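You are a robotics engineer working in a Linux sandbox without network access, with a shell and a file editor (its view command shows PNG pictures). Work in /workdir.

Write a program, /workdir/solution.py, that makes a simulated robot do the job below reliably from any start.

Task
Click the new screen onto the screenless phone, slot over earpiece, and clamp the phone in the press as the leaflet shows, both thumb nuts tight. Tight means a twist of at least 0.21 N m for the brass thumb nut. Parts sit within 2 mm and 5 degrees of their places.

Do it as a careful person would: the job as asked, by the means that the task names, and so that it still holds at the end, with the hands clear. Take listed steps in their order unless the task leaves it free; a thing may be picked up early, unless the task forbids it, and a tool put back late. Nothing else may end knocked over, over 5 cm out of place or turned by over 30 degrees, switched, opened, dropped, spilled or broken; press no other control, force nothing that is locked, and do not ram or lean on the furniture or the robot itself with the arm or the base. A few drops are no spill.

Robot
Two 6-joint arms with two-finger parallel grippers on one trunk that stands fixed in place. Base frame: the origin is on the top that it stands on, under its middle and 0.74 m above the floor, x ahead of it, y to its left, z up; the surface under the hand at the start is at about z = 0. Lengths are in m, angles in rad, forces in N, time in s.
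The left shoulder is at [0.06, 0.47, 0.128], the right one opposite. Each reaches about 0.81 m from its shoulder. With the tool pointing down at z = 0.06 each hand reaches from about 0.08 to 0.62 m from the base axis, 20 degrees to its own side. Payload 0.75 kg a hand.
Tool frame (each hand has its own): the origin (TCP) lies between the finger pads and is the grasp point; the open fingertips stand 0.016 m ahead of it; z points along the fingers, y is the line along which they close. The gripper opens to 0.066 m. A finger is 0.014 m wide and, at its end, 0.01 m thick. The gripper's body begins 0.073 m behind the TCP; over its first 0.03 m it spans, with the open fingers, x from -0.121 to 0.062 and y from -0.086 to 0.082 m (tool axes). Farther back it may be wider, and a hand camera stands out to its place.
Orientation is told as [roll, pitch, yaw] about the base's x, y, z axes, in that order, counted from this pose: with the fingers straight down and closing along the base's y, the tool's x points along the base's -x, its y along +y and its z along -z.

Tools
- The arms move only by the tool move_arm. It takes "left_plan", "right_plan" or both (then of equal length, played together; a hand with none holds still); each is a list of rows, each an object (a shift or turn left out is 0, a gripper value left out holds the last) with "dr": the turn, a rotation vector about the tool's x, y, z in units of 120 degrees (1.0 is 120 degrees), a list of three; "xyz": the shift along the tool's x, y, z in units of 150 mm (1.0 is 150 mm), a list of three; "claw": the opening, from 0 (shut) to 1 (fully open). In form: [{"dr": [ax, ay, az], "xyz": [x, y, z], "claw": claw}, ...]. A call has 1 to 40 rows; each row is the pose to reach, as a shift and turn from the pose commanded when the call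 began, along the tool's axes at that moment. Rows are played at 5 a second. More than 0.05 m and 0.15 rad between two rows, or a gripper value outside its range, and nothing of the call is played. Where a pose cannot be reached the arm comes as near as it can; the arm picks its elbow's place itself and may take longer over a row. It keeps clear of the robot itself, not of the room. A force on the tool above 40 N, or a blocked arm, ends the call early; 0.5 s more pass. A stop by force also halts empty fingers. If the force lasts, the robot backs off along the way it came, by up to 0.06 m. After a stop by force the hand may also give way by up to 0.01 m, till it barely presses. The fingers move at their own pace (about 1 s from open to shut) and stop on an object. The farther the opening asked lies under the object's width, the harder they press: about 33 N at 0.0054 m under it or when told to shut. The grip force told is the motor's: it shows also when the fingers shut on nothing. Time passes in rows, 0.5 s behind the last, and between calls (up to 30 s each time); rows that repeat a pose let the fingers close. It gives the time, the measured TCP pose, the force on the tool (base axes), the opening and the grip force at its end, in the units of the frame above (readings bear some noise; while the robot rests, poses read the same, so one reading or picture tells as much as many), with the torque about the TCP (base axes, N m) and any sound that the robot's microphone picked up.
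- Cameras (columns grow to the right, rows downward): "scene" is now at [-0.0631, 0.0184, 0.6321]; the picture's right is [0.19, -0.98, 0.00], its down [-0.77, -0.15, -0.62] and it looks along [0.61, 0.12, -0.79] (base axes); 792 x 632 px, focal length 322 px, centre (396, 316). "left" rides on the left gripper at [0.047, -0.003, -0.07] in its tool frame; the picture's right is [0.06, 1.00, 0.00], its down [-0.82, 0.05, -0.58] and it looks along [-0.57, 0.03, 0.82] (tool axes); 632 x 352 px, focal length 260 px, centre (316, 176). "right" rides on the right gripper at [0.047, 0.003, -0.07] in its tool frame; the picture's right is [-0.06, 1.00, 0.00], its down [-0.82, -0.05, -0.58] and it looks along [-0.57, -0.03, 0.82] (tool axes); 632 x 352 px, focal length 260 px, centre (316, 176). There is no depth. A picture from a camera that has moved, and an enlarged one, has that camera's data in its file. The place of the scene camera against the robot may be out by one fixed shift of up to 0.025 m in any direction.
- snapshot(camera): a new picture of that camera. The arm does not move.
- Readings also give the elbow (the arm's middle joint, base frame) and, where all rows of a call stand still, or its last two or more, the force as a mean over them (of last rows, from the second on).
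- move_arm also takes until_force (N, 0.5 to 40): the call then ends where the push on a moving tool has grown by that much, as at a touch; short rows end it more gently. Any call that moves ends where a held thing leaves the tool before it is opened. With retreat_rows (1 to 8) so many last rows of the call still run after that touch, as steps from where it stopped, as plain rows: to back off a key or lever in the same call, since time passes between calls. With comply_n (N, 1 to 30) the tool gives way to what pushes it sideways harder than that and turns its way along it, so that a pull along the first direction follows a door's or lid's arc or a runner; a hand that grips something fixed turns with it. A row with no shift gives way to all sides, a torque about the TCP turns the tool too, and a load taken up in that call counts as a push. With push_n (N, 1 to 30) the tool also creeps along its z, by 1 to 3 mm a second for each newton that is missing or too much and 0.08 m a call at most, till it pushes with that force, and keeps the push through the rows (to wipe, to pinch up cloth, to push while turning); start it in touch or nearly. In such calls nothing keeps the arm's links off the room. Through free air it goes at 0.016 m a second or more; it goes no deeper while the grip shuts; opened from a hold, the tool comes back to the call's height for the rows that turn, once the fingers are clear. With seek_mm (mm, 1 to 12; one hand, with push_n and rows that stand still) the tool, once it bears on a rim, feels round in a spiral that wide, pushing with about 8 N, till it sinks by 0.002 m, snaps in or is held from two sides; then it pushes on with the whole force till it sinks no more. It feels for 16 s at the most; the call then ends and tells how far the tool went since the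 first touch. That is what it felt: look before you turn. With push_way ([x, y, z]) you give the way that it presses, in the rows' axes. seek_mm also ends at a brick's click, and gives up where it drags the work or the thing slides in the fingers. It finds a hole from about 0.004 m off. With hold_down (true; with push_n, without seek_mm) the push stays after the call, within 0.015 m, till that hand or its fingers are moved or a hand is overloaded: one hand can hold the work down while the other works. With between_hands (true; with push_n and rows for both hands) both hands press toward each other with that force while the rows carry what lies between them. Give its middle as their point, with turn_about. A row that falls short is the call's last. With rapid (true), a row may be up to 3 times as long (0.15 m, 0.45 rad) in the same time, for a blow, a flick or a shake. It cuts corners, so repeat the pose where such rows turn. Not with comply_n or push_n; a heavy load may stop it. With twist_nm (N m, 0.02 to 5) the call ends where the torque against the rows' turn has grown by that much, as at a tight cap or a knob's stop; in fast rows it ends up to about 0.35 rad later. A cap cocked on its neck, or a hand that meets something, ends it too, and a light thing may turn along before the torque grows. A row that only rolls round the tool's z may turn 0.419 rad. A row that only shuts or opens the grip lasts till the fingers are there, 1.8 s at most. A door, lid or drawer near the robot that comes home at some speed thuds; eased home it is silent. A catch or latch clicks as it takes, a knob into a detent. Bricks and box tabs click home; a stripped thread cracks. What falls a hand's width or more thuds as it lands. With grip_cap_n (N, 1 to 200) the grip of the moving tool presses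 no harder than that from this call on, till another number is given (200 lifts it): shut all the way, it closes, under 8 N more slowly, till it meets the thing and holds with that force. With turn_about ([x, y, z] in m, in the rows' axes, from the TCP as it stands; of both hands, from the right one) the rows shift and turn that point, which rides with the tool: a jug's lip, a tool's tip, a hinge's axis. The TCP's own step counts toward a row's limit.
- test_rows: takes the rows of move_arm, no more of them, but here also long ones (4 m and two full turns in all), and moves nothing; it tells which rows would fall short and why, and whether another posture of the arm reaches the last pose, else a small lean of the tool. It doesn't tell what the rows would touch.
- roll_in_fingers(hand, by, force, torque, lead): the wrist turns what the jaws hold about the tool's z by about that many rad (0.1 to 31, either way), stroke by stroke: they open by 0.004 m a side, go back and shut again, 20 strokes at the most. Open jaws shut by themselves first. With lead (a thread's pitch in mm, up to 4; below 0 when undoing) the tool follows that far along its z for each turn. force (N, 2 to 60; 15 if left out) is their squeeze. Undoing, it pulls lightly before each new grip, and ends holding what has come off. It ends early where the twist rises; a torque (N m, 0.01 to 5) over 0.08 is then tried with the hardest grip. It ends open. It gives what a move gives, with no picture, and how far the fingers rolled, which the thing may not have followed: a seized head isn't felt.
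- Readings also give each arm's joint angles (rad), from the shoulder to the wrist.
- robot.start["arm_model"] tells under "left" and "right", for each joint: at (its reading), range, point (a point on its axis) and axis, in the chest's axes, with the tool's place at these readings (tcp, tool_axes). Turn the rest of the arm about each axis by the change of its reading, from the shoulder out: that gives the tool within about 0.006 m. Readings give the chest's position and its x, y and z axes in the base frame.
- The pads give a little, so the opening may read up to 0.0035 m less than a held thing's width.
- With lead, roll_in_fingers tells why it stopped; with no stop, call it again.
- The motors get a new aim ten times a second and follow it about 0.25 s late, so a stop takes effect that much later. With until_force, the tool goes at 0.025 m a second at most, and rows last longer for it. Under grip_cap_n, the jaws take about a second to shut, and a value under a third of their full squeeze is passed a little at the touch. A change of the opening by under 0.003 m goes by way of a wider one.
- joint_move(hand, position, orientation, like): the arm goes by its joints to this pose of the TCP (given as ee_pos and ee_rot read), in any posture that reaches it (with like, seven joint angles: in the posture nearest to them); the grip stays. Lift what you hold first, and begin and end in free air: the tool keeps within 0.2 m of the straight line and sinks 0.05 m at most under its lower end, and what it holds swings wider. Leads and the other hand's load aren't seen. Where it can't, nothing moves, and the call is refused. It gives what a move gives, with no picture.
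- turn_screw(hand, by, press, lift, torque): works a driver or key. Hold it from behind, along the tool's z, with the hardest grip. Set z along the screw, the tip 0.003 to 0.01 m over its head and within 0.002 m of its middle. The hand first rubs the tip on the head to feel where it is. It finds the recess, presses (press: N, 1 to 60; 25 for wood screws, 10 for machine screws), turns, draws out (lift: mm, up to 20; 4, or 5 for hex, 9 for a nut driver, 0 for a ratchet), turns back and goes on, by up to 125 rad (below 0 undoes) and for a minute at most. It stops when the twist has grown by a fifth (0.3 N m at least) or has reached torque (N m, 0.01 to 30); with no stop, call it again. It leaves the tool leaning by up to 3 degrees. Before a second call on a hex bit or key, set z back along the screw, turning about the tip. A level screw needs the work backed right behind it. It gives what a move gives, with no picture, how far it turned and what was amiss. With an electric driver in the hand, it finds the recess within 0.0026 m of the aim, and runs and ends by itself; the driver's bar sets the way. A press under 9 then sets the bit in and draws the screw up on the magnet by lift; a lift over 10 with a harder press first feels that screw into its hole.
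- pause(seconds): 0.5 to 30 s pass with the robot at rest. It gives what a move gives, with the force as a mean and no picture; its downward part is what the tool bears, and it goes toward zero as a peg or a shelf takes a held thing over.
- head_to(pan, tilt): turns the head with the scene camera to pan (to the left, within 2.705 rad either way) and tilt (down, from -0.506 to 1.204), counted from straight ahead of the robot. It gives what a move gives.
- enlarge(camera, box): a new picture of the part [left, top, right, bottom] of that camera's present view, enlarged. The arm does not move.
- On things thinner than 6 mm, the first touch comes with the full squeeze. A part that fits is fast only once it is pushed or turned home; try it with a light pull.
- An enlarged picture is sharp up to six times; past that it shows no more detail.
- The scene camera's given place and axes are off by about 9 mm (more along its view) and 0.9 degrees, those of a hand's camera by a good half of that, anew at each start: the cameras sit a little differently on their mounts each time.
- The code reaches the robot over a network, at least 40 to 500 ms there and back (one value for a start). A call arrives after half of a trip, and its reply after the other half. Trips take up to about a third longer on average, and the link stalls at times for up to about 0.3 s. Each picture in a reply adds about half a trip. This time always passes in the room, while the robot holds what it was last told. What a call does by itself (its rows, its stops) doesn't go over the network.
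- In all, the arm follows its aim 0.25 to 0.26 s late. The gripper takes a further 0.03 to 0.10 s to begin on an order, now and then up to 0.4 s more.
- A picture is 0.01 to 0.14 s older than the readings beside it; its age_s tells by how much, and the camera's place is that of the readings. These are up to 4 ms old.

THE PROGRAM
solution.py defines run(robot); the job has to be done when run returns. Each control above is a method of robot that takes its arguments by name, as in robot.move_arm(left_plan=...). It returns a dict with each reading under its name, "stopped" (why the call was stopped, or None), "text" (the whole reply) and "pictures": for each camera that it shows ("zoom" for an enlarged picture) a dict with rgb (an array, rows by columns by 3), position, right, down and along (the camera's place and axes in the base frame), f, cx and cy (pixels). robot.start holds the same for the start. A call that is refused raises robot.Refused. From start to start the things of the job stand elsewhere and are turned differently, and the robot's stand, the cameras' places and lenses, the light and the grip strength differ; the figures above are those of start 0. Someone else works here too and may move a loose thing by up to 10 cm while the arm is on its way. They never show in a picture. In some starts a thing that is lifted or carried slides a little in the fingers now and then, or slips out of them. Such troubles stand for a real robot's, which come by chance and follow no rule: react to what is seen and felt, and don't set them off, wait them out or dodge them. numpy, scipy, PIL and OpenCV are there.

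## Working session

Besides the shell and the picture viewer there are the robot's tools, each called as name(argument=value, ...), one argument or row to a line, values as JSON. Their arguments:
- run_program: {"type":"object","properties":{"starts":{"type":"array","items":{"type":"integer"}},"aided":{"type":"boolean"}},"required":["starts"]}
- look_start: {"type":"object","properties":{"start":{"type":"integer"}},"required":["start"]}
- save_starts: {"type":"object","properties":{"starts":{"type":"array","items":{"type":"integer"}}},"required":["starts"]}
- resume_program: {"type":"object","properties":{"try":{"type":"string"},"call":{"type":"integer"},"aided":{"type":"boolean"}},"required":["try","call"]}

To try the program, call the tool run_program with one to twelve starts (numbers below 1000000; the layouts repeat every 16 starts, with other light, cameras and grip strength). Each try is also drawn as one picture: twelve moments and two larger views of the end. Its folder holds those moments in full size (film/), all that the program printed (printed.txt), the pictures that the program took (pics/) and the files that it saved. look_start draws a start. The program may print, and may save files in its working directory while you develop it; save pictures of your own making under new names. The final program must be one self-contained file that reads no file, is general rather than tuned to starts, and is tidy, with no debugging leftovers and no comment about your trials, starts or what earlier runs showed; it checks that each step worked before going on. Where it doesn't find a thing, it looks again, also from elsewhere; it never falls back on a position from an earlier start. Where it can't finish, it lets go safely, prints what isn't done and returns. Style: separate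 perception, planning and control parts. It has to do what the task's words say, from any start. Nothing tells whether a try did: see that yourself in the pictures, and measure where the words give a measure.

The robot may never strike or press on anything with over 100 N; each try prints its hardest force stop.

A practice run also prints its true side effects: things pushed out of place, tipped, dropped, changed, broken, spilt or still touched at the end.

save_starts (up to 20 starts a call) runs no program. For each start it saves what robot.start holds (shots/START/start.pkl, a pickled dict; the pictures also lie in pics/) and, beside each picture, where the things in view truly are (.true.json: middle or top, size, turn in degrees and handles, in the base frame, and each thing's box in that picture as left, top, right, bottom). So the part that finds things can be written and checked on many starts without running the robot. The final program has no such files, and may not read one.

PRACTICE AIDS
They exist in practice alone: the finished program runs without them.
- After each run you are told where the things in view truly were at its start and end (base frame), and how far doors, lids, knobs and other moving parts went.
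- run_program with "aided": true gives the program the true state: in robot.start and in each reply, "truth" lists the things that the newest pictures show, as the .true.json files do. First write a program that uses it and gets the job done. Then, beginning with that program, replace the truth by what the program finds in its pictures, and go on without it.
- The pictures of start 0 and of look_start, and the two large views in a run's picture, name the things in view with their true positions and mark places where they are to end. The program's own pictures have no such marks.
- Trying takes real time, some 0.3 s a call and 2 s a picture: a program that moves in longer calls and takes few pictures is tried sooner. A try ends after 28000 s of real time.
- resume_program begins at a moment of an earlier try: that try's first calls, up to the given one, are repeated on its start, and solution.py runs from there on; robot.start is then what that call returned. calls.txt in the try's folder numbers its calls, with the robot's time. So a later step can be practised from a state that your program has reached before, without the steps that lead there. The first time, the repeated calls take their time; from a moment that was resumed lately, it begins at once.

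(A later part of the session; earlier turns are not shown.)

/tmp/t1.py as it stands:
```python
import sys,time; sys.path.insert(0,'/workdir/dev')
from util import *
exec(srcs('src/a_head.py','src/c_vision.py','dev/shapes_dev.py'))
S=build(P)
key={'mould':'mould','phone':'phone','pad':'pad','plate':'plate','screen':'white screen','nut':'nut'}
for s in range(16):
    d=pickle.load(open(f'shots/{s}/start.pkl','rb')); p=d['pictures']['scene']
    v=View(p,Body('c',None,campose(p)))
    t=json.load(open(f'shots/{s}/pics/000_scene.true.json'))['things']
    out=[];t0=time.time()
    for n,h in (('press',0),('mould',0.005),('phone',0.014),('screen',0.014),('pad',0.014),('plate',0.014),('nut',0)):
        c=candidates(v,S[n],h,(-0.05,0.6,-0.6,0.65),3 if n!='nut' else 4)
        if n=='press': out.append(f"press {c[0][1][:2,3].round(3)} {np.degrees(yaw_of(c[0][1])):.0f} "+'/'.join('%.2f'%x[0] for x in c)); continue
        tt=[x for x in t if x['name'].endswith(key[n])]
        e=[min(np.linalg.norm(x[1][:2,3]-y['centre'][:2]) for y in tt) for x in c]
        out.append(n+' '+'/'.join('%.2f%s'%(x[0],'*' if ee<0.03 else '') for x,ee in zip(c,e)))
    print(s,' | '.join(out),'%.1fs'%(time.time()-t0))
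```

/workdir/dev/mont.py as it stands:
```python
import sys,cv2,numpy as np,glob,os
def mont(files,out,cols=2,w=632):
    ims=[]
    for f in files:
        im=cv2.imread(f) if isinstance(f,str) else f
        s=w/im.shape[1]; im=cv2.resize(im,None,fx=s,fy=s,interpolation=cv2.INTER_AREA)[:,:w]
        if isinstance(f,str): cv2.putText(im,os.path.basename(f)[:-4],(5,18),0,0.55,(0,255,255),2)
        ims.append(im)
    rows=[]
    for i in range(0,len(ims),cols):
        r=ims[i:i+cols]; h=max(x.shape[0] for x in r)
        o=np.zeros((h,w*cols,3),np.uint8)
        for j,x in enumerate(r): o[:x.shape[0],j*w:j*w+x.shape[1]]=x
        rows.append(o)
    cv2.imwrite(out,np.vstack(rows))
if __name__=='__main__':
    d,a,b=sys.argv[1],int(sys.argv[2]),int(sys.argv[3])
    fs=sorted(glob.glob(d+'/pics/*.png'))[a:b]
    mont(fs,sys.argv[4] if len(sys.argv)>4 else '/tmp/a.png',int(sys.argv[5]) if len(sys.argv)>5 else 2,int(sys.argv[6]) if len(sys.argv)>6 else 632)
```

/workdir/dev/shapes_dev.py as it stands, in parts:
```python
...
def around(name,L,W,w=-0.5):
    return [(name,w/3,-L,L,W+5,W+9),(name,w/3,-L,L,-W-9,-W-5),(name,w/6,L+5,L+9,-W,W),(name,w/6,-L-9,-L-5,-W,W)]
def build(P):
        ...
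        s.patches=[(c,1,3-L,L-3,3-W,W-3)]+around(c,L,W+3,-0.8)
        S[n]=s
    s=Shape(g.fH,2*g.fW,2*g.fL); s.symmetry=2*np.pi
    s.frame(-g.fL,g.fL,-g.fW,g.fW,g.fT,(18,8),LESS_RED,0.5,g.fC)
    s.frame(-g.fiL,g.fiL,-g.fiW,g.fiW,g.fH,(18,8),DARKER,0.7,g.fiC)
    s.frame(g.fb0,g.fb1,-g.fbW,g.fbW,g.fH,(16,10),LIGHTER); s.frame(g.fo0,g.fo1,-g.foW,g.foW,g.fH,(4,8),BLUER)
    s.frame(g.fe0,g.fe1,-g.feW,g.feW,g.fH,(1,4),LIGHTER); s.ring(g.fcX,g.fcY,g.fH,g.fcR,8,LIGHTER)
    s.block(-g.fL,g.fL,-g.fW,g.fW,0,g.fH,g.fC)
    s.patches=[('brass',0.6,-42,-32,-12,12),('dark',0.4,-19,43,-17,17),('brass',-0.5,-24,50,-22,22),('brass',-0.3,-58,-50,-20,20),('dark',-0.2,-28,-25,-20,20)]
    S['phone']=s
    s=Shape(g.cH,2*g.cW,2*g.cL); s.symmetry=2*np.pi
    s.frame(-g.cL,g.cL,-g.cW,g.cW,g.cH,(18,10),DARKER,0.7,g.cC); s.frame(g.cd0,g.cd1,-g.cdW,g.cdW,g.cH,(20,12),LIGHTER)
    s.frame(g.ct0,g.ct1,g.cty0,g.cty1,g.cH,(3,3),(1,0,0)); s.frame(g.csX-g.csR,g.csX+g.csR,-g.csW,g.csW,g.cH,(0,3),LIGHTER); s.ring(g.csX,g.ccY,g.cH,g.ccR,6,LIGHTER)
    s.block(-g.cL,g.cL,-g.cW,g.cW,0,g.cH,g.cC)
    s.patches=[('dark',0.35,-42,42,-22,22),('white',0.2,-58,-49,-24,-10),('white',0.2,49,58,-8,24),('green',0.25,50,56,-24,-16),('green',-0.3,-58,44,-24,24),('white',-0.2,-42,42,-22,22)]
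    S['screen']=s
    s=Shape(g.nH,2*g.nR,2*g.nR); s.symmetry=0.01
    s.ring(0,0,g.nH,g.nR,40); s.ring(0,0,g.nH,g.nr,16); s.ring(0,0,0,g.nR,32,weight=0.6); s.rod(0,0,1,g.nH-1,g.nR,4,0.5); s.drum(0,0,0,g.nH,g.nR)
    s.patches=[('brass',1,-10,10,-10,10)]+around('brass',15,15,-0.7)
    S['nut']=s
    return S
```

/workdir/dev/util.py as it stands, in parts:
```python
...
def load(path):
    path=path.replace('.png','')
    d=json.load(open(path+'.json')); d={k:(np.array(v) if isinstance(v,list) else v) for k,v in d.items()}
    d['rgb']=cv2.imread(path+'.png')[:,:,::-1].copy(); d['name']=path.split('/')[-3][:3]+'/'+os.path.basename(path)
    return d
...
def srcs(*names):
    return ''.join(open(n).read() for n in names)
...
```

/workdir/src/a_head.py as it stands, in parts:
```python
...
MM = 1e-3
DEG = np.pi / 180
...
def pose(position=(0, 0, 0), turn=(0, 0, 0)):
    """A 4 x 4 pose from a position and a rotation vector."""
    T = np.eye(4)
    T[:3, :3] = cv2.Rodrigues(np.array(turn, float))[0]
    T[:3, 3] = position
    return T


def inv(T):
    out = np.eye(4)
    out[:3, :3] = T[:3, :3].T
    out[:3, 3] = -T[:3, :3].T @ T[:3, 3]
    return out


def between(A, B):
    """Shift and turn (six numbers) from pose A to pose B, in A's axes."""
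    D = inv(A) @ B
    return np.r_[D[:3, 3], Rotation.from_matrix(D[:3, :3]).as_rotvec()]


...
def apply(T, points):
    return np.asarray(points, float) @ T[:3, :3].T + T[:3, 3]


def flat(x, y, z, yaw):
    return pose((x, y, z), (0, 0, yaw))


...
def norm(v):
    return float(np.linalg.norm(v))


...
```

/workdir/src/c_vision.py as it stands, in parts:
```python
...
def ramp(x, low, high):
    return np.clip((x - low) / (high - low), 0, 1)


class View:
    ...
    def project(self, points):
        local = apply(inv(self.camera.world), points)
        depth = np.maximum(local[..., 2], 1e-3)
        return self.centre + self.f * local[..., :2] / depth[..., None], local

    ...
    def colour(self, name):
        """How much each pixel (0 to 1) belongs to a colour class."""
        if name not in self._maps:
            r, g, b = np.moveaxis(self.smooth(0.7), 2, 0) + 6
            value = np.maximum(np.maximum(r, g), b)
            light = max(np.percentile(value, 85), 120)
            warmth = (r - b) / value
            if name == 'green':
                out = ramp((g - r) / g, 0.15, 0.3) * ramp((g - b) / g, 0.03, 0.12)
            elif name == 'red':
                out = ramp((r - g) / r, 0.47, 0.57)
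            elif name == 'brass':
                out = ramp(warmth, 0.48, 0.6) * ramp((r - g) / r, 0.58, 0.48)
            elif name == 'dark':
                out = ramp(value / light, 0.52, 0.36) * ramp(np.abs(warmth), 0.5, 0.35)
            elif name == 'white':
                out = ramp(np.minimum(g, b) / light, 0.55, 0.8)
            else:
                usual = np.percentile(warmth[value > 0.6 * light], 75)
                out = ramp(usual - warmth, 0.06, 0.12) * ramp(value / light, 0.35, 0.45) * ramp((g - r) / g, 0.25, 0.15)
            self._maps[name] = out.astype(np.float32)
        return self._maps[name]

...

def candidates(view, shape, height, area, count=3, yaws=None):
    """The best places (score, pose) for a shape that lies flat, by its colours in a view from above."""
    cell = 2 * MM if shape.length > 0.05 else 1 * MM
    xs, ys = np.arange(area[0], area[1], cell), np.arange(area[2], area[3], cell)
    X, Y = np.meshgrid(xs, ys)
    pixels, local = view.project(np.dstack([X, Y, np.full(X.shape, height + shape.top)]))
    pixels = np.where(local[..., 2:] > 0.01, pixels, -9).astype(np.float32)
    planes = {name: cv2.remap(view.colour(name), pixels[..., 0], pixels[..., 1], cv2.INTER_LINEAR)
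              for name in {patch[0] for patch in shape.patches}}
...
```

View /tmp/a.png

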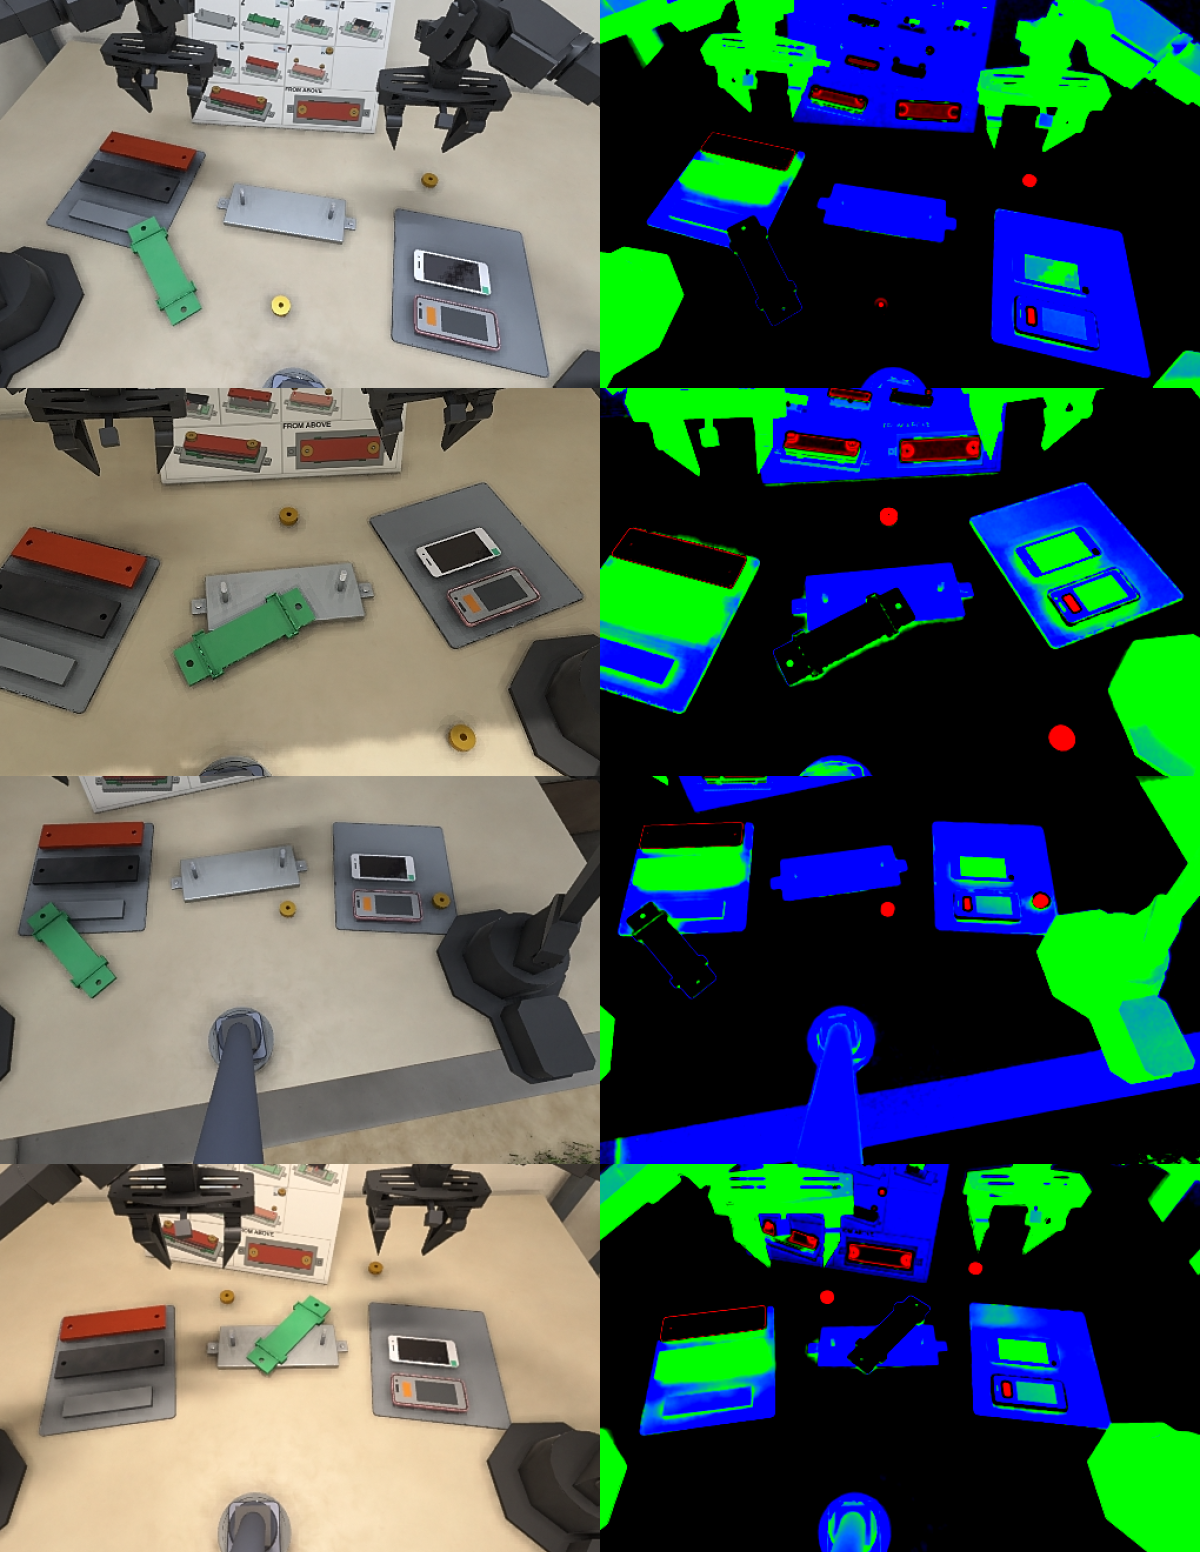

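```bash
cd /workdir; python3 - <<'EOF'
s=open('src/c_vision.py').read()
s=s.replace("out = ramp(warmth, 0.48, 0.6) * ramp((r - g) / r, 0.58, 0.48)","out = ramp((g - b) / g, 0.32, 0.44) * ramp((r - g) / r, 0.55, 0.47) * ramp((r - g) / r, -0.15, -0.05)")
s=s.replace("out = ramp(value / light, 0.52, 0.36) * ramp(np.abs(warmth), 0.5, 0.35)","out = ramp(value / light, 0.46, 0.24) * ramp(np.abs(warmth), 0.5, 0.35)")
s=s.replace("""            elif name == 'white':
""","""            elif name == 'dim':
                out = ramp(value / light, 0.75, 0.5) * ramp(np.abs(warmth), 0.5, 0.35)
            elif name == 'white':
""")
i=s.index('def candidates')
s=s[:i]+'''def candidates(view, shape, height, area, count=3):
    """The best places (score, pose) for a shape that lies flat in an area (x0, x1, y0, y1), by its colours."""
    cell = 2.5 * MM if shape.length > 0.05 else 1.25 * MM
    margin = int((shape.length / 2 + 15 * MM) / cell)
    corners = np.array([(x, y) for x in area[:2] for y in area[2:]])
    found = []
    for yaw in np.arange(0, shape.symmetry, 4 * DEG):
        turn = flat(0, 0, 0, yaw)[:2, :2]
        low, high = (corners @ turn).min(axis=0), (corners @ turn).max(axis=0)
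        axes = [np.arange(a - margin * cell, b + margin * cell, cell) for a, b in zip(low, high)]
        ground = np.dstack(np.meshgrid(*axes, indexing='ij')) @ turn.T
        pixels, local = view.project(np.dstack([ground, np.full(ground.shape[:2], height + shape.top)]))
        pixels = np.where(local[..., 2:] > 0.01, pixels, -9).astype(np.float32)
        sums = {name: cv2.integral(cv2.remap(view.colour(name), pixels[..., 0], pixels[..., 1], cv2.INTER_LINEAR), sdepth=cv2.CV_32F)
                for name in {patch[0] for patch in shape.patches}}
        ground = ground[margin:-margin, margin:-margin]
        n, m = ground.shape[:2]
        score = np.zeros((n, m), np.float32)
        for name, weight, *box in shape.patches:
            i0, i1, j0, j1 = np.round(np.array(box) * MM / cell).astype(int) + margin + (0, 1, 0, 1)
            S = sums[name]
            mean = S[i1:i1 + n, j1:j1 + m] - S[i0:i0 + n, j1:j1 + m] - S[i1:i1 + n, j0:j0 + m] + S[i0:i0 + n, j0:j0 + m]
            mean = np.clip(mean / np.float32((i1 - i0) * (j1 - j0)), 0, 1)
            score += abs(weight) * np.log(0.04 + 0.96 * (mean if weight > 0 else 1 - mean))
        score[(ground < area[0::2]).any(axis=2) | (ground > area[1::2]).any(axis=2)] = -99
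        gap = int(0.7 * shape.width / cell)
        for _ in range(count):
            i, j = np.unravel_index(score.argmax(), score.shape)
            found.append((float(np.exp(score[i, j])), flat(*ground[i, j], height, yaw)))
            score[max(i - gap, 0):i + gap, max(j - gap, 0):j + gap] = -99
    best = []
    for score, T in sorted(found, key=lambda item: -item[0]):
        if len(best) < count and all(norm(T[:3, 3] - other[:3, 3]) > 0.7 * shape.width for _, other in best):
            best.append((score, T))
    return best


'''
open('src/c_vision.py','w').write(s)
s=open('dev/shapes_dev.py').read()
s=s.replace("[(name,w/3,-L,L,W+5,W+9),(name,w/3,-L,L,-W-9,-W-5),(name,w/6,L+5,L+9,-W,W),(name,w/6,-L-9,-L-5,-W,W)]","[(name,w/4,-L,L,W+5,W+9),(name,w/4,-L,L,-W-9,-W-5),(name,w/4,L+5,L+9,-W,W),(name,w/4,-L-9,-L-5,-W,W)]")
s=s.replace("('dark',0.4,-19,43,-17,17)","('dim',0.4,-19,43,-17,17)").replace("('dark',-0.2,-28,-25,-20,20)","('dark',-0.2,-28,-25,-20,20),('dark',-0.2,49,55,-20,20)")
s=s.replace("('dark',0.35,-42,42,-22,22)","('dim',0.35,-42,42,-22,22)")
open('dev/shapes_dev.py','w').write(s)
EOF
sed -i 's/ee<0.03 /ee<0.045 /' /tmp/t1.py; python3 /tmp/t1.py
```

```text
Still running in the background as job /tmp/bash_jobs.1000/2ee12ef47cdc (pid 1247).
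```

```bash
cat /tmp/bash_jobs.1000/2ee12ef47cdc/stdout /tmp/bash_jobs.1000/2ee12ef47cdc/stderr; top -bn1 | head -12
```

```text
top - 12:37:20 up 30 min,  0 users,  load average: 1.14, 1.03, 0.65
Tasks: 75 total, 2 running, 73 sleep, 0 d-sleep, 0 stopped, 0 zombie
%Cpu(s): 51.1 us,  2.2 sy,  0.0 ni, 40.0 id,  2.2 wa,  0.0 hi,  0.0 si,  4.4 st 
MiB Mem :   3987.3 total,   3626.4 free,    404.9 used,    156.7 buff/cache     
MiB Swap:      0.0 total,      0.0 free,      0.0 used.   3582.3 avail Mem 

  PID USER      PR  NI    VIRT    RES    SHR S  %CPU  %MEM     TIME+ COMMAND
 1251 agent     20   0  648540 189856  47656 R 102.8   4.6  10:23.29 python3.13
    1 root      10 -10   67476  12576   9564 S   0.0   0.3   0:08.39 process_a+
    2 root      20   0       0      0      0 S   0.0   0.0   0:00.00 kthreadd
    3 root      20   0       0      0      0 S   0.0   0.0   0:00.00 pool_work+
    4 root       0 -20       0      0      0 I   0.0   0.0   0:00.00 kworker/R+
```

```bash
kill -- -$(cat /tmp/bash_jobs.1000/2ee12ef47cdc/pid); cd /workdir; python3 - <<'EOF'
s=open('src/c_vision.py').read()
i=s.index('def candidates')
s=s[:i]+'''def candidates(view, shape, height, area, count=3):
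    """The best places (score, pose) for a shape that lies flat in an area (x0, x1, y0, y1), by its colours."""
    cell = 3 * MM if shape.length > 0.05 else 1.5 * MM
    margin = int((shape.length / 2 + 15 * MM) / cell)
    corners = np.array([(x, y) for x in area[:2] for y in area[2:]])
    lens = np.array([[view.f, 0, view.centre[0]], [0, view.f, view.centre[1]], [0, 0, 1]]) @ inv(view.camera.world)[:3]
    found = []
    for yaw in np.arange(0, shape.symmetry, 5 * DEG):
        plane = flat(0, 0, height + shape.top, yaw)
        low, high = (corners @ plane[:2, :2]).min(axis=0), (corners @ plane[:2, :2]).max(axis=0)
        n, m = ((high - low) / cell).astype(int) + 1
        grid = np.array([[0, cell, low[0] - margin * cell], [cell, 0, low[1] - margin * cell], [0, 0, 0], [0, 0, 1]])
        sums = {name: cv2.integral(cv2.warpPerspective(view.colour(name), lens @ plane @ grid, (m + 2 * margin, n + 2 * margin),
                                                       flags=cv2.INTER_LINEAR | cv2.WARP_INVERSE_MAP))
                for name in {patch[0] for patch in shape.patches}}
        i, j = np.mgrid[:n, :m].reshape(2, -1)
        score = np.ones(len(i))
        for name, weight, *box in shape.patches:
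            i0, i1, j0, j1 = np.round(np.array(box) * MM / cell).astype(int) + margin + (0, 1, 0, 1)
            S = sums[name]
            if len(i) == n * m:
                total = (S[i1:i1 + n, j1:j1 + m] - S[i0:i0 + n, j1:j1 + m] - S[i1:i1 + n, j0:j0 + m] + S[i0:i0 + n, j0:j0 + m]).ravel()
                keep = total > 0.3 * (i1 - i0) * (j1 - j0)
                i, j, score, total = i[keep], j[keep], score[keep], total[keep]
            else:
                total = S[i + i1, j + j1] - S[i + i0, j + j1] - S[i + i1, j + j0] + S[i + i0, j + j0]
            mean = np.clip(total / ((i1 - i0) * (j1 - j0)), 0, 1)
            score *= (0.04 + 0.96 * (mean if weight > 0 else 1 - mean)) ** abs(weight)
        ground = (low + cell * np.c_[i, j]) @ plane[:2, :2].T
        score[((ground < area[0::2]) | (ground > area[1::2])).any(axis=1)] = 0
        for _ in range(count if len(i) else 0):
            k = score.argmax()
            found.append((float(score[k]), flat(*ground[k], height, yaw)))
            score[np.hypot(i - i[k], j - j[k]) < 0.7 * shape.width / cell] = 0
    best = []
    for score, T in sorted(found, key=lambda item: -item[0]):
        if len(best) < count and score > 0.1 and all(norm(T[:3, 3] - other[:3, 3]) > 0.7 * shape.width for _, other in best):
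            best.append((score, T))
    return best


'''
open('src/c_vision.py','w').write(s)
EOF
timeout 300 python3 -u /tmp/t1.py
```

```text
0 press [0.327 0.054] 90 0.86/0.74/0.74 | mould 0.86*/0.67*/0.66* | phone 0.81*/0.48/0.46 | screen 0.87*/0.58/0.47 | pad 0.65*/0.58/0.56 | plate 1.00*/0.59*/0.59* | nut 0.98*/0.92*/0.45/0.24* 8.9s
1 press [0.321 0.021] 90 0.72/0.68/0.64 | mould 0.97*/0.66/0.65* | phone 0.90*/0.85/0.76 | screen 0.86*/0.54/0.47 | pad 0.59*/0.58/0.54 | plate 0.91*/0.60/0.60* | nut 1.00*/1.00*/0.70/0.68 10.3s
2 press [ 0.386 -0.347] 105 0.81/0.78/0.68 | mould 0.97*/0.65/0.63* | phone 0.91*/0.84/0.74 | screen 0.94*/0.54/0.47 | pad 0.63/0.60/0.58* | plate 0.99*/0.59*/0.56 | nut 1.00*/0.98*/0.84/0.82 10.4s
3 press [ 0.437 -0.128] 85 0.86/0.85/0.68 | mould 0.99*/0.64*/0.63 | phone 0.87/0.85*/0.82 | screen 0.91*/0.53/0.51 | pad 0.54*/0.52/0.52 | plate 0.93*/0.60/0.59* | nut 1.00*/0.97*/0.49 10.3s
4 press [0.312 0.165] 90 0.85/0.78/0.73 | mould 0.98*/0.66*/0.65 | phone 0.91*/0.83/0.57 | screen 0.92*/0.52/0.42 | pad 0.66*/0.63/0.59 | plate 1.00*/0.58*/0.58 | nut 0.99*/0.99*/0.56/0.55 8.0s
5 press [0.207 0.293] 70 0.89/0.86/0.78 | mould 0.99*/0.66*/0.62 | phone 0.89*/0.80/0.64 | screen 0.93*/0.56/0.53 | pad 0.68*/0.60/0.55* | plate 0.99*/0.60/0.58* | nut 1.00*/0.99*/0.53/0.41 8.7s
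6 press [ 0.327 -0.009] 90 0.93/0.77/0.72 | mould 0.95*/0.69*/0.66* | phone 0.90*/0.66/0.51 | screen 0.88*/0.52/0.48 | pad 0.63*/0.56/0.54 | plate 0.99*/0.60/0.60* | nut 0.99*/0.98*/0.54/0.27* 8.8s
7 press [0.209 0.28 ] 105 0.88/0.88/0.74 | mould 0.98*/0.66/0.64* | phone 0.88*/0.79/0.65 | screen 0.77*/0.49/0.47 | pad 0.65*/0.52/0.52 | plate 1.00*/0.59*/0.58 | nut 1.00*/0.98*/0.54/0.42 9.3s
8 press [0.291 0.033] 90 0.86/0.81/0.76 | mould 0.98*/0.65*/0.65 | phone 0.84*/0.66/0.64 | screen 0.92*/0.51/0.47 | pad 0.66*/0.55/0.53 | plate 0.97*/0.61*/0.60 | nut 0.99*/0.99*/0.84/0.51 10.3s
9 press [ 0.315 -0.027] 90 0.82/0.77/0.61 | mould 0.81*/0.74*/0.65 | phone 0.85/0.82/0.79* | screen 0.84*/0.53/0.48 | pad 0.64*/0.54/0.52 | plate 1.00*/0.59*/0.59 | nut 0.99*/0.98*/0.45/0.41 10.6s
10 press [0.303 0.066] 90 0.92/0.89/0.70 | mould 0.99*/0.69/0.65* | phone 0.92*/0.72/0.67 | screen 0.95*/0.48/0.47 | pad 0.61*/0.55/0.53 | plate 1.00*/0.59*/0.59 | nut 0.98*/0.97*/0.91/0.81 9.7s
11 press [0.203 0.263] 95 0.85/0.75/0.60 | mould 0.98*/0.67*/0.64* | phone 0.90*/0.83/0.61 | screen 0.89*/0.46/0.44 | pad 0.64*/0.57/0.51 | plate 0.98*/0.58*/0.58 | nut 0.99*/0.98*/0.88/0.86 10.6s
12 press [0.27  0.024] 90 0.78/0.65/0.64 | mould 0.80*/0.70/0.64* | phone 0.95*/0.92/0.92 | screen 0.94*/0.53/0.51 | pad 0.58*/0.56/0.56 | plate 0.91*/0.60*/0.59 | nut 0.98*/0.98*/0.75/0.75 9.1s
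13 press [0.288 0.009] 90 0.86/0.75/0.73 | mould 0.89*/0.66/0.66* | phone 0.83*/0.55/0.55 | screen 0.91*/0.55/0.49 | pad 0.64*/0.52/0.52 | plate 1.00*/0.60/0.59* | nut 0.99*/0.99*/0.54/0.49 10.1s
14 press [ 0.33  -0.054] 90 0.83/0.75/0.64 | mould 0.83*/0.71*/0.65 | phone 0.90*/0.62/0.56 | screen 0.93*/0.57/0.48 | pad 0.59/0.59*/0.58 | plate 1.00*/0.59*/0.58* | nut 1.00*/0.99*/0.55 9.6s
15 press [0.321 0.075] 90 0.87/0.80/0.68 | mould 0.82*/0.74*/0.65 | phone 0.85*/0.78/0.75 | screen 0.94*/0.50/0.44 | pad 0.64*/0.58*/0.52 | plate 1.00*/0.59*/0.58 | nut 0.99*/0.99*/0.88/0.84 10.4sbash: kill: (-1247) - No such process
```

```bash
cd /workdir; cat > dev/kin.py <<'EOF'
DOWN = np.diag([-1.0, 1.0, -1.0, 1.0])
JOINTS = [0, 1, 3, 4, 5, 6]
def read_pose(r,h):
    return pose(r[h+'_ee_pos'],Rotation.from_euler('xyz',r[h+'_ee_rot']).as_rotvec())@DOWN
class Chain:
    def __init__(self, start, hand):
        m=start['arm_model'][hand]
        self.at=np.array(m['at'])[JOINTS]; self.limits=np.array(m['range'])[JOINTS]
        c=np.array(start['chest position'])
        self.points=np.array(m['point'])[JOINTS]+c
        self.axes=np.array(m['axis'])[JOINTS]; self.axes/=np.linalg.norm(self.axes,axis=1,keepdims=True)
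        self.home=pose(np.array(m['tcp'])+c,Rotation.from_matrix(np.array(m['tool_axes']).T).as_rotvec())
    def fk(self,q):
        T=np.eye(4); pts=[];axs=[]
        for p,a,d in zip(self.points,self.axes,q-self.at):
            pts.append(apply(T,p)); axs.append(T[:3,:3]@a)
            S=pose((0,0,0),a*d); S[:3,3]=p-S[:3,:3]@p; T=T@S
        T=T@self.home; axs=np.array(axs)
        J=np.vstack([T[:3,:3].T@np.cross(axs,T[:3,3]-np.array(pts)).T,T[:3,:3].T@axs.T])
        return T,J
    def ik(self,T,q):
        q=q.copy()
        for _ in range(30):
            A,J=self.fk(q); e=between(A,T)
            if norm(e)<1e-7: break
            d=np.linalg.solve(J.T@J+1e-6*np.eye(6),J.T@e); q+=d*min(1,0.4/np.abs(d).max())
        return q
EOF
cat > solution.py <<'EOF'
exec(open('/workdir/src/a_head.py').read()+open('/workdir/dev/kin.py').read())
import pickle
def run(robot):
    h='left'; C=Chain(robot.start,h); log=[]
    def jm(h,T):
        return robot.joint_move(hand=h,position=list(T[:3,3]),orientation=list(Rotation.from_matrix((T@DOWN)[:3,:3]).as_euler('xyz')))
    for hh in ('left','right'):
        for claw in (1,0.75,0.4,0.0,1):
            r=robot.move_arm(**{hh+'_plan':[{'claw':claw}]*6})
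            print(hh,claw,r[hh+'_finger_gap'],r[hh+'_gripper_force'])
            p=robot.snapshot(camera=hh)['pictures'][hh]
            log.append(('finger',hh,claw,{k:v for k,v in r.items() if k!='pictures'},p))
    jm('right',flat(0.3,-0.35,0.22,0)@DOWN)
    T0=flat(0.32,0.14,0.125,-1.57)@DOWN
    r=jm(h,T0); q0=C.ik(T0,np.array(r[h+'_joint angles'])[JOINTS]); cmd=T0
    def goq(qs,pic=False,tag=''):
        nonlocal cmd
        rows=[]
        for q in qs:
            T=C.fk(q)[0]; d=between(cmd,T); rows.append({'xyz':list(d[:3]/0.15),'dr':list(d[3:]/(120*DEG))})
        r=robot.move_arm(**{h+'_plan':rows}); cmd=T
        p=robot.enlarge(camera=h,box=[158,60,474,236])['pictures']['zoom'] if pic else None
        log.append((tag,q.copy(),{k:v for k,v in r.items() if k!='pictures'},p))
    seq=list(range(0,6))+list(range(6,-6,-1))+list(range(-6,7))
    for j in range(6):
        a=[0.003,0.004,0.005,0.006,0.006,0.006][j]
        for n,k in enumerate(seq):
            q=q0.copy(); q[j]+=a*k
            goq([q],n in (6,9,12,15,18,21,24,27) ,'j%d'%j)
        goq([q0])
    rng=np.random.default_rng(0)
    B=np.array([0.006,0.012,0.018,0.02,0.02,0.02])
    for t in range(8):
        goq([q0+rng.choice([-1,1],6)*B*2],False,'kick')
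        N=16
        goq([q0+B*1.3*(1-k/N)*(1 if (k//2)%2 else -1) for k in range(N)]+[q0],True,'dither')
    pickle.dump((robot.start,log),open('log.pkl','wb'))
EOF
```

```text
(no output)
```

run_program(
  starts=[0],
)

```text
start 0: the program crashed; ended at 188 s after 270 calls; force stops 0; side effects: none; picture: runs/005_start0/film.png
truly, at the start (base frame, m): green phone mould middle [0.169, 0.252, 0.014], turned -137.0 degrees; screenless pink phone middle [0.165, -0.232, 0.018], turned -93.0 degrees; black press pad middle [0.329, 0.379, 0.018], turned -95.0 degrees; red pressure plate middle [0.411, 0.371, 0.019], turned -95.0 degrees; new white screen middle [0.251, -0.236, 0.015], turned -93.0 degrees; brass thumb nut middle [0.141, 0.04, 0.008], turned 117.0 degrees; brass thumb nut middle [0.447, -0.216, 0.008], turned 65.0 degrees; grey press mat middle [0.327, 0.379, 0.007], turned -95.0 degrees; grey screen mat middle [0.242, -0.258, 0.007], turned -93.0 degrees; screen press leaflet middle [0.639, 0.113, 0.133], turned -84.0 degrees
truly, at the end (base frame, m): green phone mould middle [0.169, 0.252, 0.014], turned -137.0 degrees; screenless pink phone middle [0.165, -0.232, 0.018], turned -93.0 degrees; black press pad middle [0.329, 0.379, 0.018], turned -95.0 degrees; red pressure plate middle [0.411, 0.371, 0.019], turned -95.0 degrees; new white screen middle [0.251, -0.236, 0.015], turned -93.0 degrees; brass thumb nut middle [0.141, 0.04, 0.008], turned 117.0 degrees; brass thumb nut middle [0.447, -0.216, 0.008], turned 65.0 degrees; grey screen mat middle [0.242, -0.258, 0.007], turned -93.0 degrees; grey press mat middle [0.327, 0.379, 0.007], turned -95.0 degrees; screen press leaflet middle [0.639, 0.113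, 0.133], turned -84.0 degrees
left 1 0.0661 0.1
left 0.75 0.0501 0.1
left 0.4 0.026 0.0
left 0.0 0.0 25.9
left 1 0.0662 0.1
right 1 0.0656 0.1
right 0.75 0.05 0.0
right 0.4 0.0261 0.1
right 0.0 0.0 26.0
right 1 0.0655 0.1
Traceback (most recent call last):
  File "solution.py", line 36, in run
    goq([q0+B*1.3*(1-k/N)*(1 if (k//2)%2 else -1) for k in range(N)]+[q0],True,'dither')
    ~~~^^^^^^^^^^^^^^^^^^^^^^^^^^^^^^^^^^^^^^^^^^^^^^^^^^^^^^^^^^^^^^^^^^^^^^^^^^^^^^^^^
  File "solution.py", line 21, in goq
    r=robot.move_arm(**{h+'_plan':rows}); cmd=T
Refused: row 1 steps farther than a row can; nothing moved
```

```bash
cd /workdir; d=$(ls -d runs/* | tail -1); echo $d; cat $d/printed.txt | cut -c1-400; cat > /tmp/t3.py <<'EOF'
import sys,time; sys.path.insert(0,'/workdir/dev')
from util import *
exec(srcs('src/a_head.py','dev/kin.py'))
np.set_printoptions(precision=1,suppress=True,linewidth=200)
st,log=pickle.load(open(glob.glob('runs/005*/log.pkl')[0],'rb'))
C=Chain(st,'left')
for j in range(6):
    L=[l for l in log if l[0]=='j%d'%j]; q0=L[0][1]
    print('joint',j); print(' cmd',np.array([(l[1]-q0)[j] for l in L])*1e3)
    print(' ik ',np.array([(C.ik(read_pose(l[2],'left'),l[1])-q0)[j] for l in L])*1e3)
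    print(' q  ',np.array([(np.array(l[2]['left_joint angles'])[JOINTS]-q0)[j] for l in L])*1e3)
for l in log:
    if l[0] in('kick','dither'): print(l[0],(l[1]-q0)*1e3,(C.ik(read_pose(l[2],'left'),l[1])-l[1])*1e3,(read_pose(l[2],'left')-C.fk(l[1])[0])[:3,3]*1e3)
print(q0)
mont([l[4]['rgb'][:,:,::-1].copy() for l in log if l[0]=='finger'][5:9],'/tmp/a.png')
EOF
python3 /tmp/t3.py
```

```text
runs/005_start0
left 1 0.0661 0.1
left 0.75 0.0501 0.1
left 0.4 0.026 0.0
left 0.0 0.0 25.9
left 1 0.0662 0.1
right 1 0.0656 0.1
right 0.75 0.05 0.0
right 0.4 0.0261 0.1
right 0.0 0.0 26.0
right 1 0.0655 0.1
Traceback (most recent call last):
  File "solution.py", line 36, in run
    goq([q0+B*1.3*(1-k/N)*(1 if (k//2)%2 else -1) for k in range(N)]+[q0],True,'dither')
    ~~~^^^^^^^^^^^^^^^^^^^^^^^^^^^^^^^^^^^^^^^^^^^^^^^^^^^^^^^^^^^^^^^^^^^^^^^^^^^^^^^^^
  File "solution.py", line 21, in goq
    r=robot.move_arm(**{h+'_plan':rows}); cmd=T
Refused: row 1 steps farther than a row can; nothing movedTraceback (most recent call last):
  File "/tmp/t3.py", line 5, in <module>
    st,log=pickle.load(open(glob.glob('runs/005*/log.pkl')[0],'rb'))
                            ~~~~~~~~~~~~~~~~~~~~~~~~~~~~~~^^^
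IndexError: list index out of range
```

View /tmp/a.png

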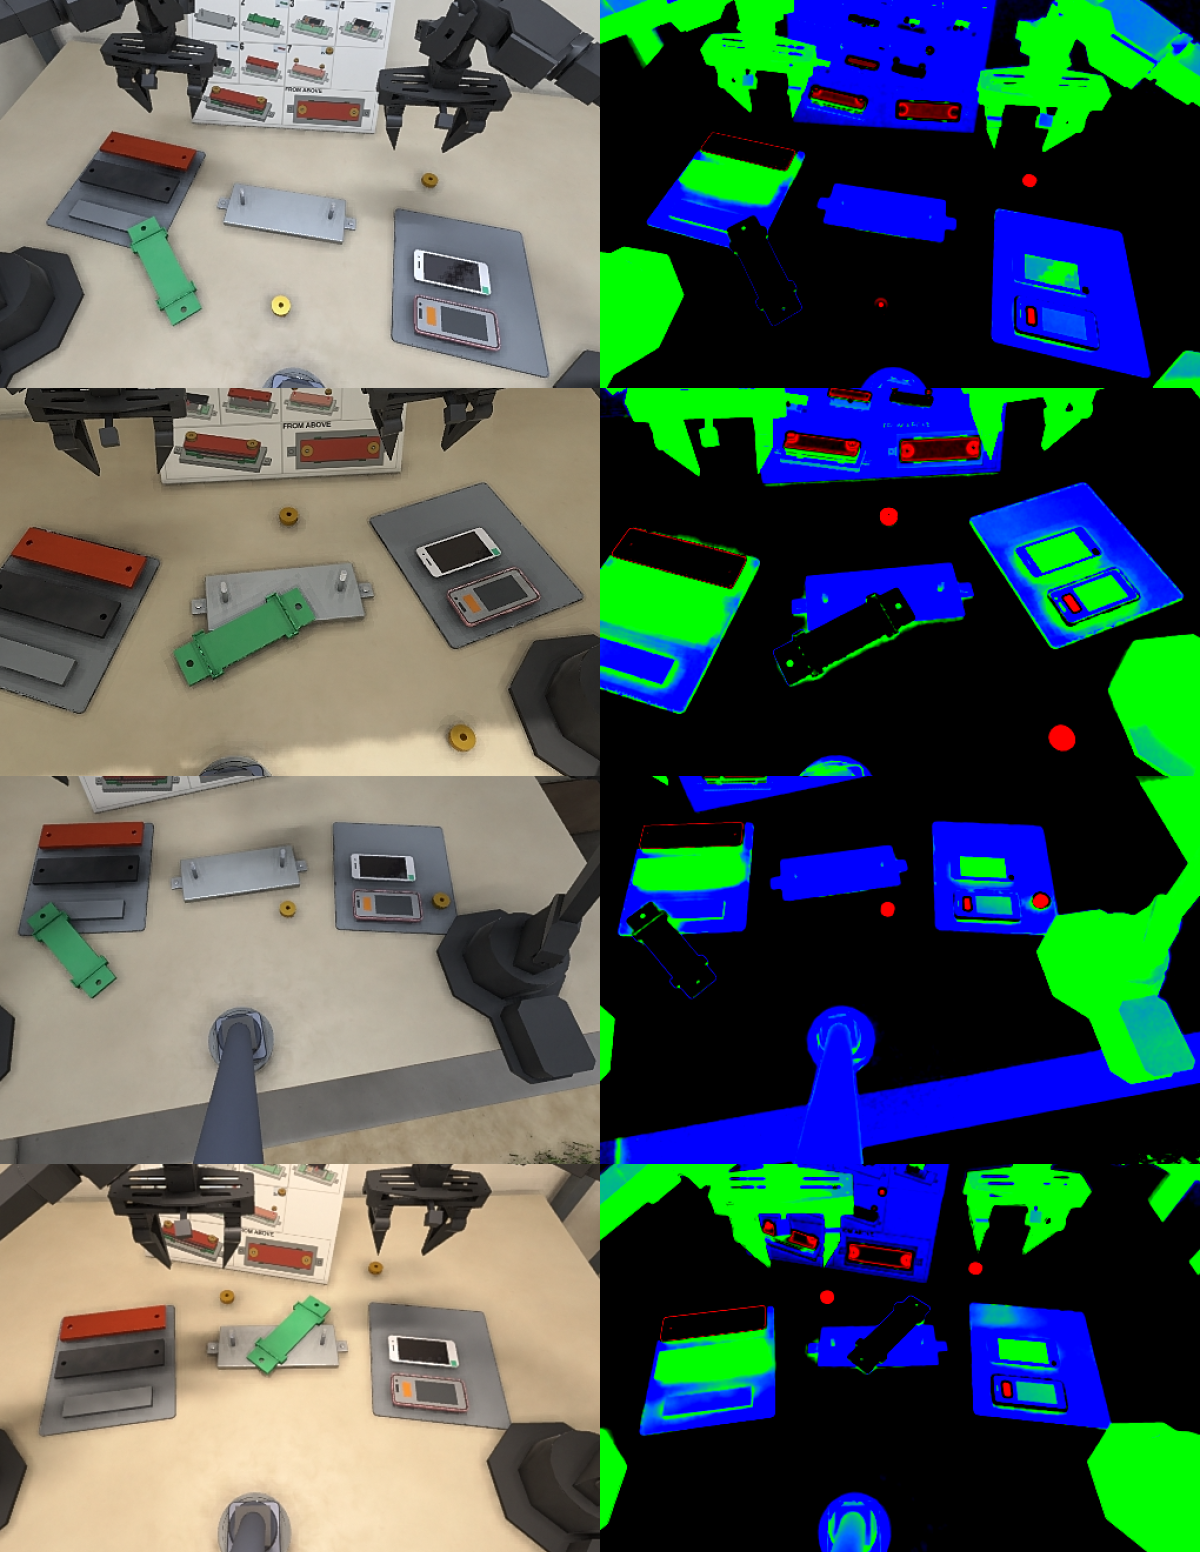

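```bash
cd /workdir; python3 - <<'EOF'
s=open('solution.py').read()
s=s.replace("def run(robot):\n    h='left'; C=Chain(robot.start,h); log=[]","log=[]\ndef run(robot):\n    try: run2(robot)\n    finally: pickle.dump((robot.start,log),open('log.pkl','wb'))\ndef run2(robot):\n    h='left'; C=Chain(robot.start,h)")
s=s.replace("n in (6,9,12,15,18,21,24,27) ","False")
s=s.replace("goq([q0+rng.choice([-1,1],6)*B*2],False,'kick')","sg=rng.choice([-1,1],6); goq([q0+sg*B,q0+sg*B*2],False,'kick'); goq([q0+sg*B,q0],False,'back')")
s=s.replace("B=np.array([0.006,0.012,0.018,0.02,0.02,0.02])","B=np.array([0.006,0.008,-0.012,0.012,0.012,0.012])")
s=s.replace("    pickle.dump((robot.start,log),open('log.pkl','wb'))\n","") if False else s
open('solution.py','w').write(s)
EOF
sed -i "s/runs\/005/runs\/006/; s/in('kick','dither')/in('back','dither')/" /tmp/t3.py
```

```text
(no output)
```

run_program(
  starts=[0],
)

```text
start 0: the program ran to its end; ended at 221 s after 246 calls; force stops 0; side effects: none; picture: runs/006_start0/film.png
truly, at the start (base frame, m): green phone mould middle [0.169, 0.252, 0.014], turned -137.0 degrees; screenless pink phone middle [0.165, -0.232, 0.018], turned -93.0 degrees; black press pad middle [0.329, 0.379, 0.018], turned -95.0 degrees; red pressure plate middle [0.411, 0.371, 0.019], turned -95.0 degrees; new white screen middle [0.251, -0.236, 0.015], turned -93.0 degrees; brass thumb nut middle [0.141, 0.04, 0.008], turned 117.0 degrees; brass thumb nut middle [0.447, -0.216, 0.008], turned 65.0 degrees; grey press mat middle [0.327, 0.379, 0.007], turned -95.0 degrees; grey screen mat middle [0.242, -0.258, 0.007], turned -93.0 degrees; screen press leaflet middle [0.639, 0.113, 0.133], turned -84.0 degrees
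truly, at the end (base frame, m): green phone mould middle [0.169, 0.252, 0.014], turned -137.0 degrees; screenless pink phone middle [0.165, -0.232, 0.018], turned -93.0 degrees; black press pad middle [0.329, 0.379, 0.018], turned -95.0 degrees; red pressure plate middle [0.411, 0.371, 0.019], turned -95.0 degrees; new white screen middle [0.251, -0.236, 0.015], turned -93.0 degrees; brass thumb nut middle [0.141, 0.04, 0.008], turned 117.0 degrees; brass thumb nut middle [0.447, -0.216, 0.008], turned 65.0 degrees; grey screen mat middle [0.242, -0.258, 0.007], turned -93.0 degrees; grey press mat middle [0.327, 0.379, 0.007], turned -95.0 degrees; screen press leaflet middle [0.639, 0.113, 0.133], turned -84.0 degrees
left 1 0.0661 0.1
left 0.75 0.0501 0.1
left 0.4 0.026 0.0
left 0.0 0.0 25.9
left 1 0.0662 0.1
right 1 0.0656 0.1
right 0.75 0.05 0.0
right 0.4 0.0261 0.1
right 0.0 0.0 26.0
right 1 0.0655 0.0
```

```bash
cd /workdir; python3 /tmp/t3.py
```

```text
joint 0
 cmd [  0.   3.   6.   9.  12.  15.  18.  15.  12.   9.   6.   3.   0.  -3.  -6.  -9. -12. -15. -18. -15. -12.  -9.  -6.  -3.   0.   3.   6.   9.  12.  15.  18.]
 ik  [ -1.1   0.5   0.4   2.6   6.8  13.1  17.3  17.5  17.4  15.3   9.2   5.9   4.7   1.1   0.8  -5.3  -7.   -9.1 -13.  -12.5 -12.5 -11.5 -10.   -6.9  -4.1  -2.    4.4   7.1  10.3  11.9  15.4]
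 q   [ -1.9   0.1   0.1   2.1   7.1  12.1  18.1  18.1  18.1  14.1   9.1   5.1   5.1   2.1   0.1  -4.9  -6.9  -8.9 -11.9 -11.9 -11.9 -11.9  -9.9  -6.9  -4.9  -1.9   4.1   7.1  11.1  12.1  16.1]
joint 1
 cmd [  0.   4.   8.  12.  16.  20.  24.  20.  16.  12.   8.   4.   0.  -4.  -8. -12. -16. -20. -24. -20. -16. -12.  -8.  -4.   0.   4.   8.  12.  16.  20.  24.]
 ik  [ 9.   9.6 10.4 16.5 17.9 25.  30.2 30.4 31.7 30.2 30.6 30.4 29.7 30.1 21.7 18.5 14.5 13.2  3.6  4.2  3.6  3.5  2.7  2.7  3.7  9.3 10.3 14.3 17.7 24.4 25.4]
 q   [10.5 10.5 10.5 17.5 18.5 24.5 31.5 31.5 31.5 31.5 31.5 31.5 31.5 29.5 22.5 18.5 15.5 11.5  3.5  3.5  3.5  3.5  3.5  3.5  4.5  8.5 10.5 15.5 17.5 25.5 25.5]
joint 2
 cmd [  0.   5.  10.  15.  20.  25.  30.  25.  20.  15.  10.   5.   0.  -5. -10. -15. -20. -25. -30. -25. -20. -15. -10.  -5.   0.   5.  10.  15.  20.  25.  30.]
 ik  [  9.6   9.7  10.3  16.3  20.4  23.3  31.3  31.9  31.8  24.1  24.   14.7  13.7   9.    0.2  -4.3  -6.3 -11.1 -18.6 -18.9 -18.8 -13.   -9.   -2.4   0.    8.   13.4  16.5  19.7  22.6  32.1]
 q   [  9.   9.  11.  14.  21.  23.  32.  32.  32.  23.  23.  14.  14.   7.   0.  -3.  -8. -10. -19. -19. -19. -15. -10.  -3.   0.   7.  14.  18.  21.  25.  32.]
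joint 3
 cmd [  0.   6.  12.  18.  24.  30.  36.  30.  24.  18.  12.   6.   0.  -6. -12. -18. -24. -30. -36. -30. -24. -18. -12.  -6.   0.   6.  12.  18.  24.  30.  36.]
 ik  [  0.7   0.7  11.5  15.6  17.   25.5  26.8  26.8  26.9  20.2  13.5   8.2   1.6  -5.3 -10.3 -15.1 -22.2 -28.3 -32.7 -32.7 -24.7 -23.4 -13.  -13.   -2.7   3.4  11.9  11.9  22.3  22.3  32.1]
 q   [  0.4   0.4  10.4  16.4  16.4  26.4  28.4  28.4  26.4  21.4  14.4   7.4   2.4  -4.6  -9.6 -15.6 -22.6 -27.6 -32.6 -32.6 -23.6 -23.6 -13.6 -13.6  -2.6   2.4  10.4  12.4  23.4  23.4  31.4]
joint 4
 cmd [  0.   6.  12.  18.  24.  30.  36.  30.  24.  18.  12.   6.   0.  -6. -12. -18. -24. -30. -36. -30. -24. -18. -12.  -6.   0.   6.  12.  18.  24.  30.  36.]
 ik  [  2.2   2.5  10.3  16.7  16.7  23.3  32.5  32.5  26.3  26.4  20.9  15.8  -1.   -0.9  -3.4 -11.4 -20.1 -23.2 -31.4 -31.9 -25.2 -14.5 -13.4 -11.9  -1.7  -1.7  10.7  15.1  14.9  24.8  28.7]
 q   [  1.2   1.2   9.2  16.2  18.2  23.2  32.2  34.2  27.2  27.2  22.2  15.2   1.2  -0.8  -2.8 -10.8 -19.8 -23.8 -31.8 -31.8 -26.8 -14.8 -14.8 -10.8  -0.8  -0.8   9.2  15.2  16.2  25.2  29.2]
joint 5
 cmd [  0.   6.  12.  18.  24.  30.  36.  30.  24.  18.  12.   6.   0.  -6. -12. -18. -24. -30. -36. -30. -24. -18. -12.  -6.   0.   6.  12.  18.  24.  30.  36.]
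 ik  [  1.2   1.2   2.2   8.3  19.9  19.9  26.3  26.2  26.2  19.7  12.7   5.9   5.9  -1.4  -8.  -14.9 -22.8 -29.7 -29.7 -29.7 -25.7 -25.7 -16.9  -9.   -4.2   0.7   5.6   9.5  19.4  24.3  28.2]
 q   [  1.8   1.8   1.8   8.8  20.8  20.8  25.8  25.8  25.8  18.8  12.8   5.8   5.8  -1.2  -8.2 -15.2 -24.2 -29.2 -29.2 -29.2 -26.2 -26.2 -17.2 -10.2  -5.2  -0.2   5.8   8.8  18.8  24.8  27.8]
back [0. 0. 0. 0. 0. 0.] [ 5.8 23.8 -1.5 -6.6 -3.1 -2.3] [-0.4 -1.4 -9.6]
dither [0. 0. 0. 0. 0. 0.] [ 1.3 21.5  4.2 -0.9  2.9  0.7] [ -1.5   1.3 -10.2]
back [0. 0. 0. 0. 0. 0.] [-2.3 15.8 15.3  0.9  5.2  1.8] [ -2.8   4.8 -10.9]
dither [0. 0. 0. 0. 0. 0.] [-0.6 14.6  8.6  0.4 -1.2 -3.6] [-1.3  1.9 -8.6]
back [0. 0. 0. 0. 0. 0.] [ 1.4 21.  -3.5  4.9  4.   1.2] [-1.2 -1.  -7.8]
dither [0. 0. 0. 0. 0. 0.] [ 0.8 20.1  4.  -0.7 -0.6  2.2] [-0.9  0.8 -9.6]
back [0. 0. 0. 0. 0. 0.] [-0.9 24.7 11.4  3.5  4.9 -3.4] [ -3.    3.3 -13.5]
dither [0. 0. 0. 0. 0. 0.] [-0.  22.5  7.2  0.7  0.1 -1. ] [ -1.5   1.7 -11.5]
back [0. 0. 0. 0. 0. 0.] [-2.  24.2  2.  -5.5  0.2  5.7] [  1.    1.8 -10.7]
dither [0. 0. 0. 0. 0. 0.] [ 1.6 23.5  5.1  0.1  2.  -0.2] [ -1.8   1.2 -11.3]
back [0. 0. 0. 0. 0. 0.] [ 6.1 16.5 13.6  1.1 -5.3  9. ] [ -4.    0.6 -10.8]
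dither [0. 0. 0. 0. 0. 0.] [ 0.7 16.3  2.4 -0.1  4.1 -1.1] [-1.2  1.1 -7.5]
back [0. 0. 0. 0. 0. 0.] [-2.5 16.7 10.1 -5.  -1.4 -0. ] [-0.1  3.4 -9.9]
dither [0. 0. 0. 0. 0. 0.] [-0.5 16.2  6.3 -2.6 -1.6 -2.7] [-0.4  1.7 -8.6]
back [0. 0. 0. 0. 0. 0.] [-2.3 15.3 14.2  1.2  3.2  3.6] [ -2.4   4.2 -10.4]
dither [0. 0. 0. 0. 0. 0.] [ 1.5 14.9  5.5 -4.   0.8  0.7] [-1.   1.5 -7.8]
[ 0.9  0.2  1.6 -0.   1.3 -0.7]
```

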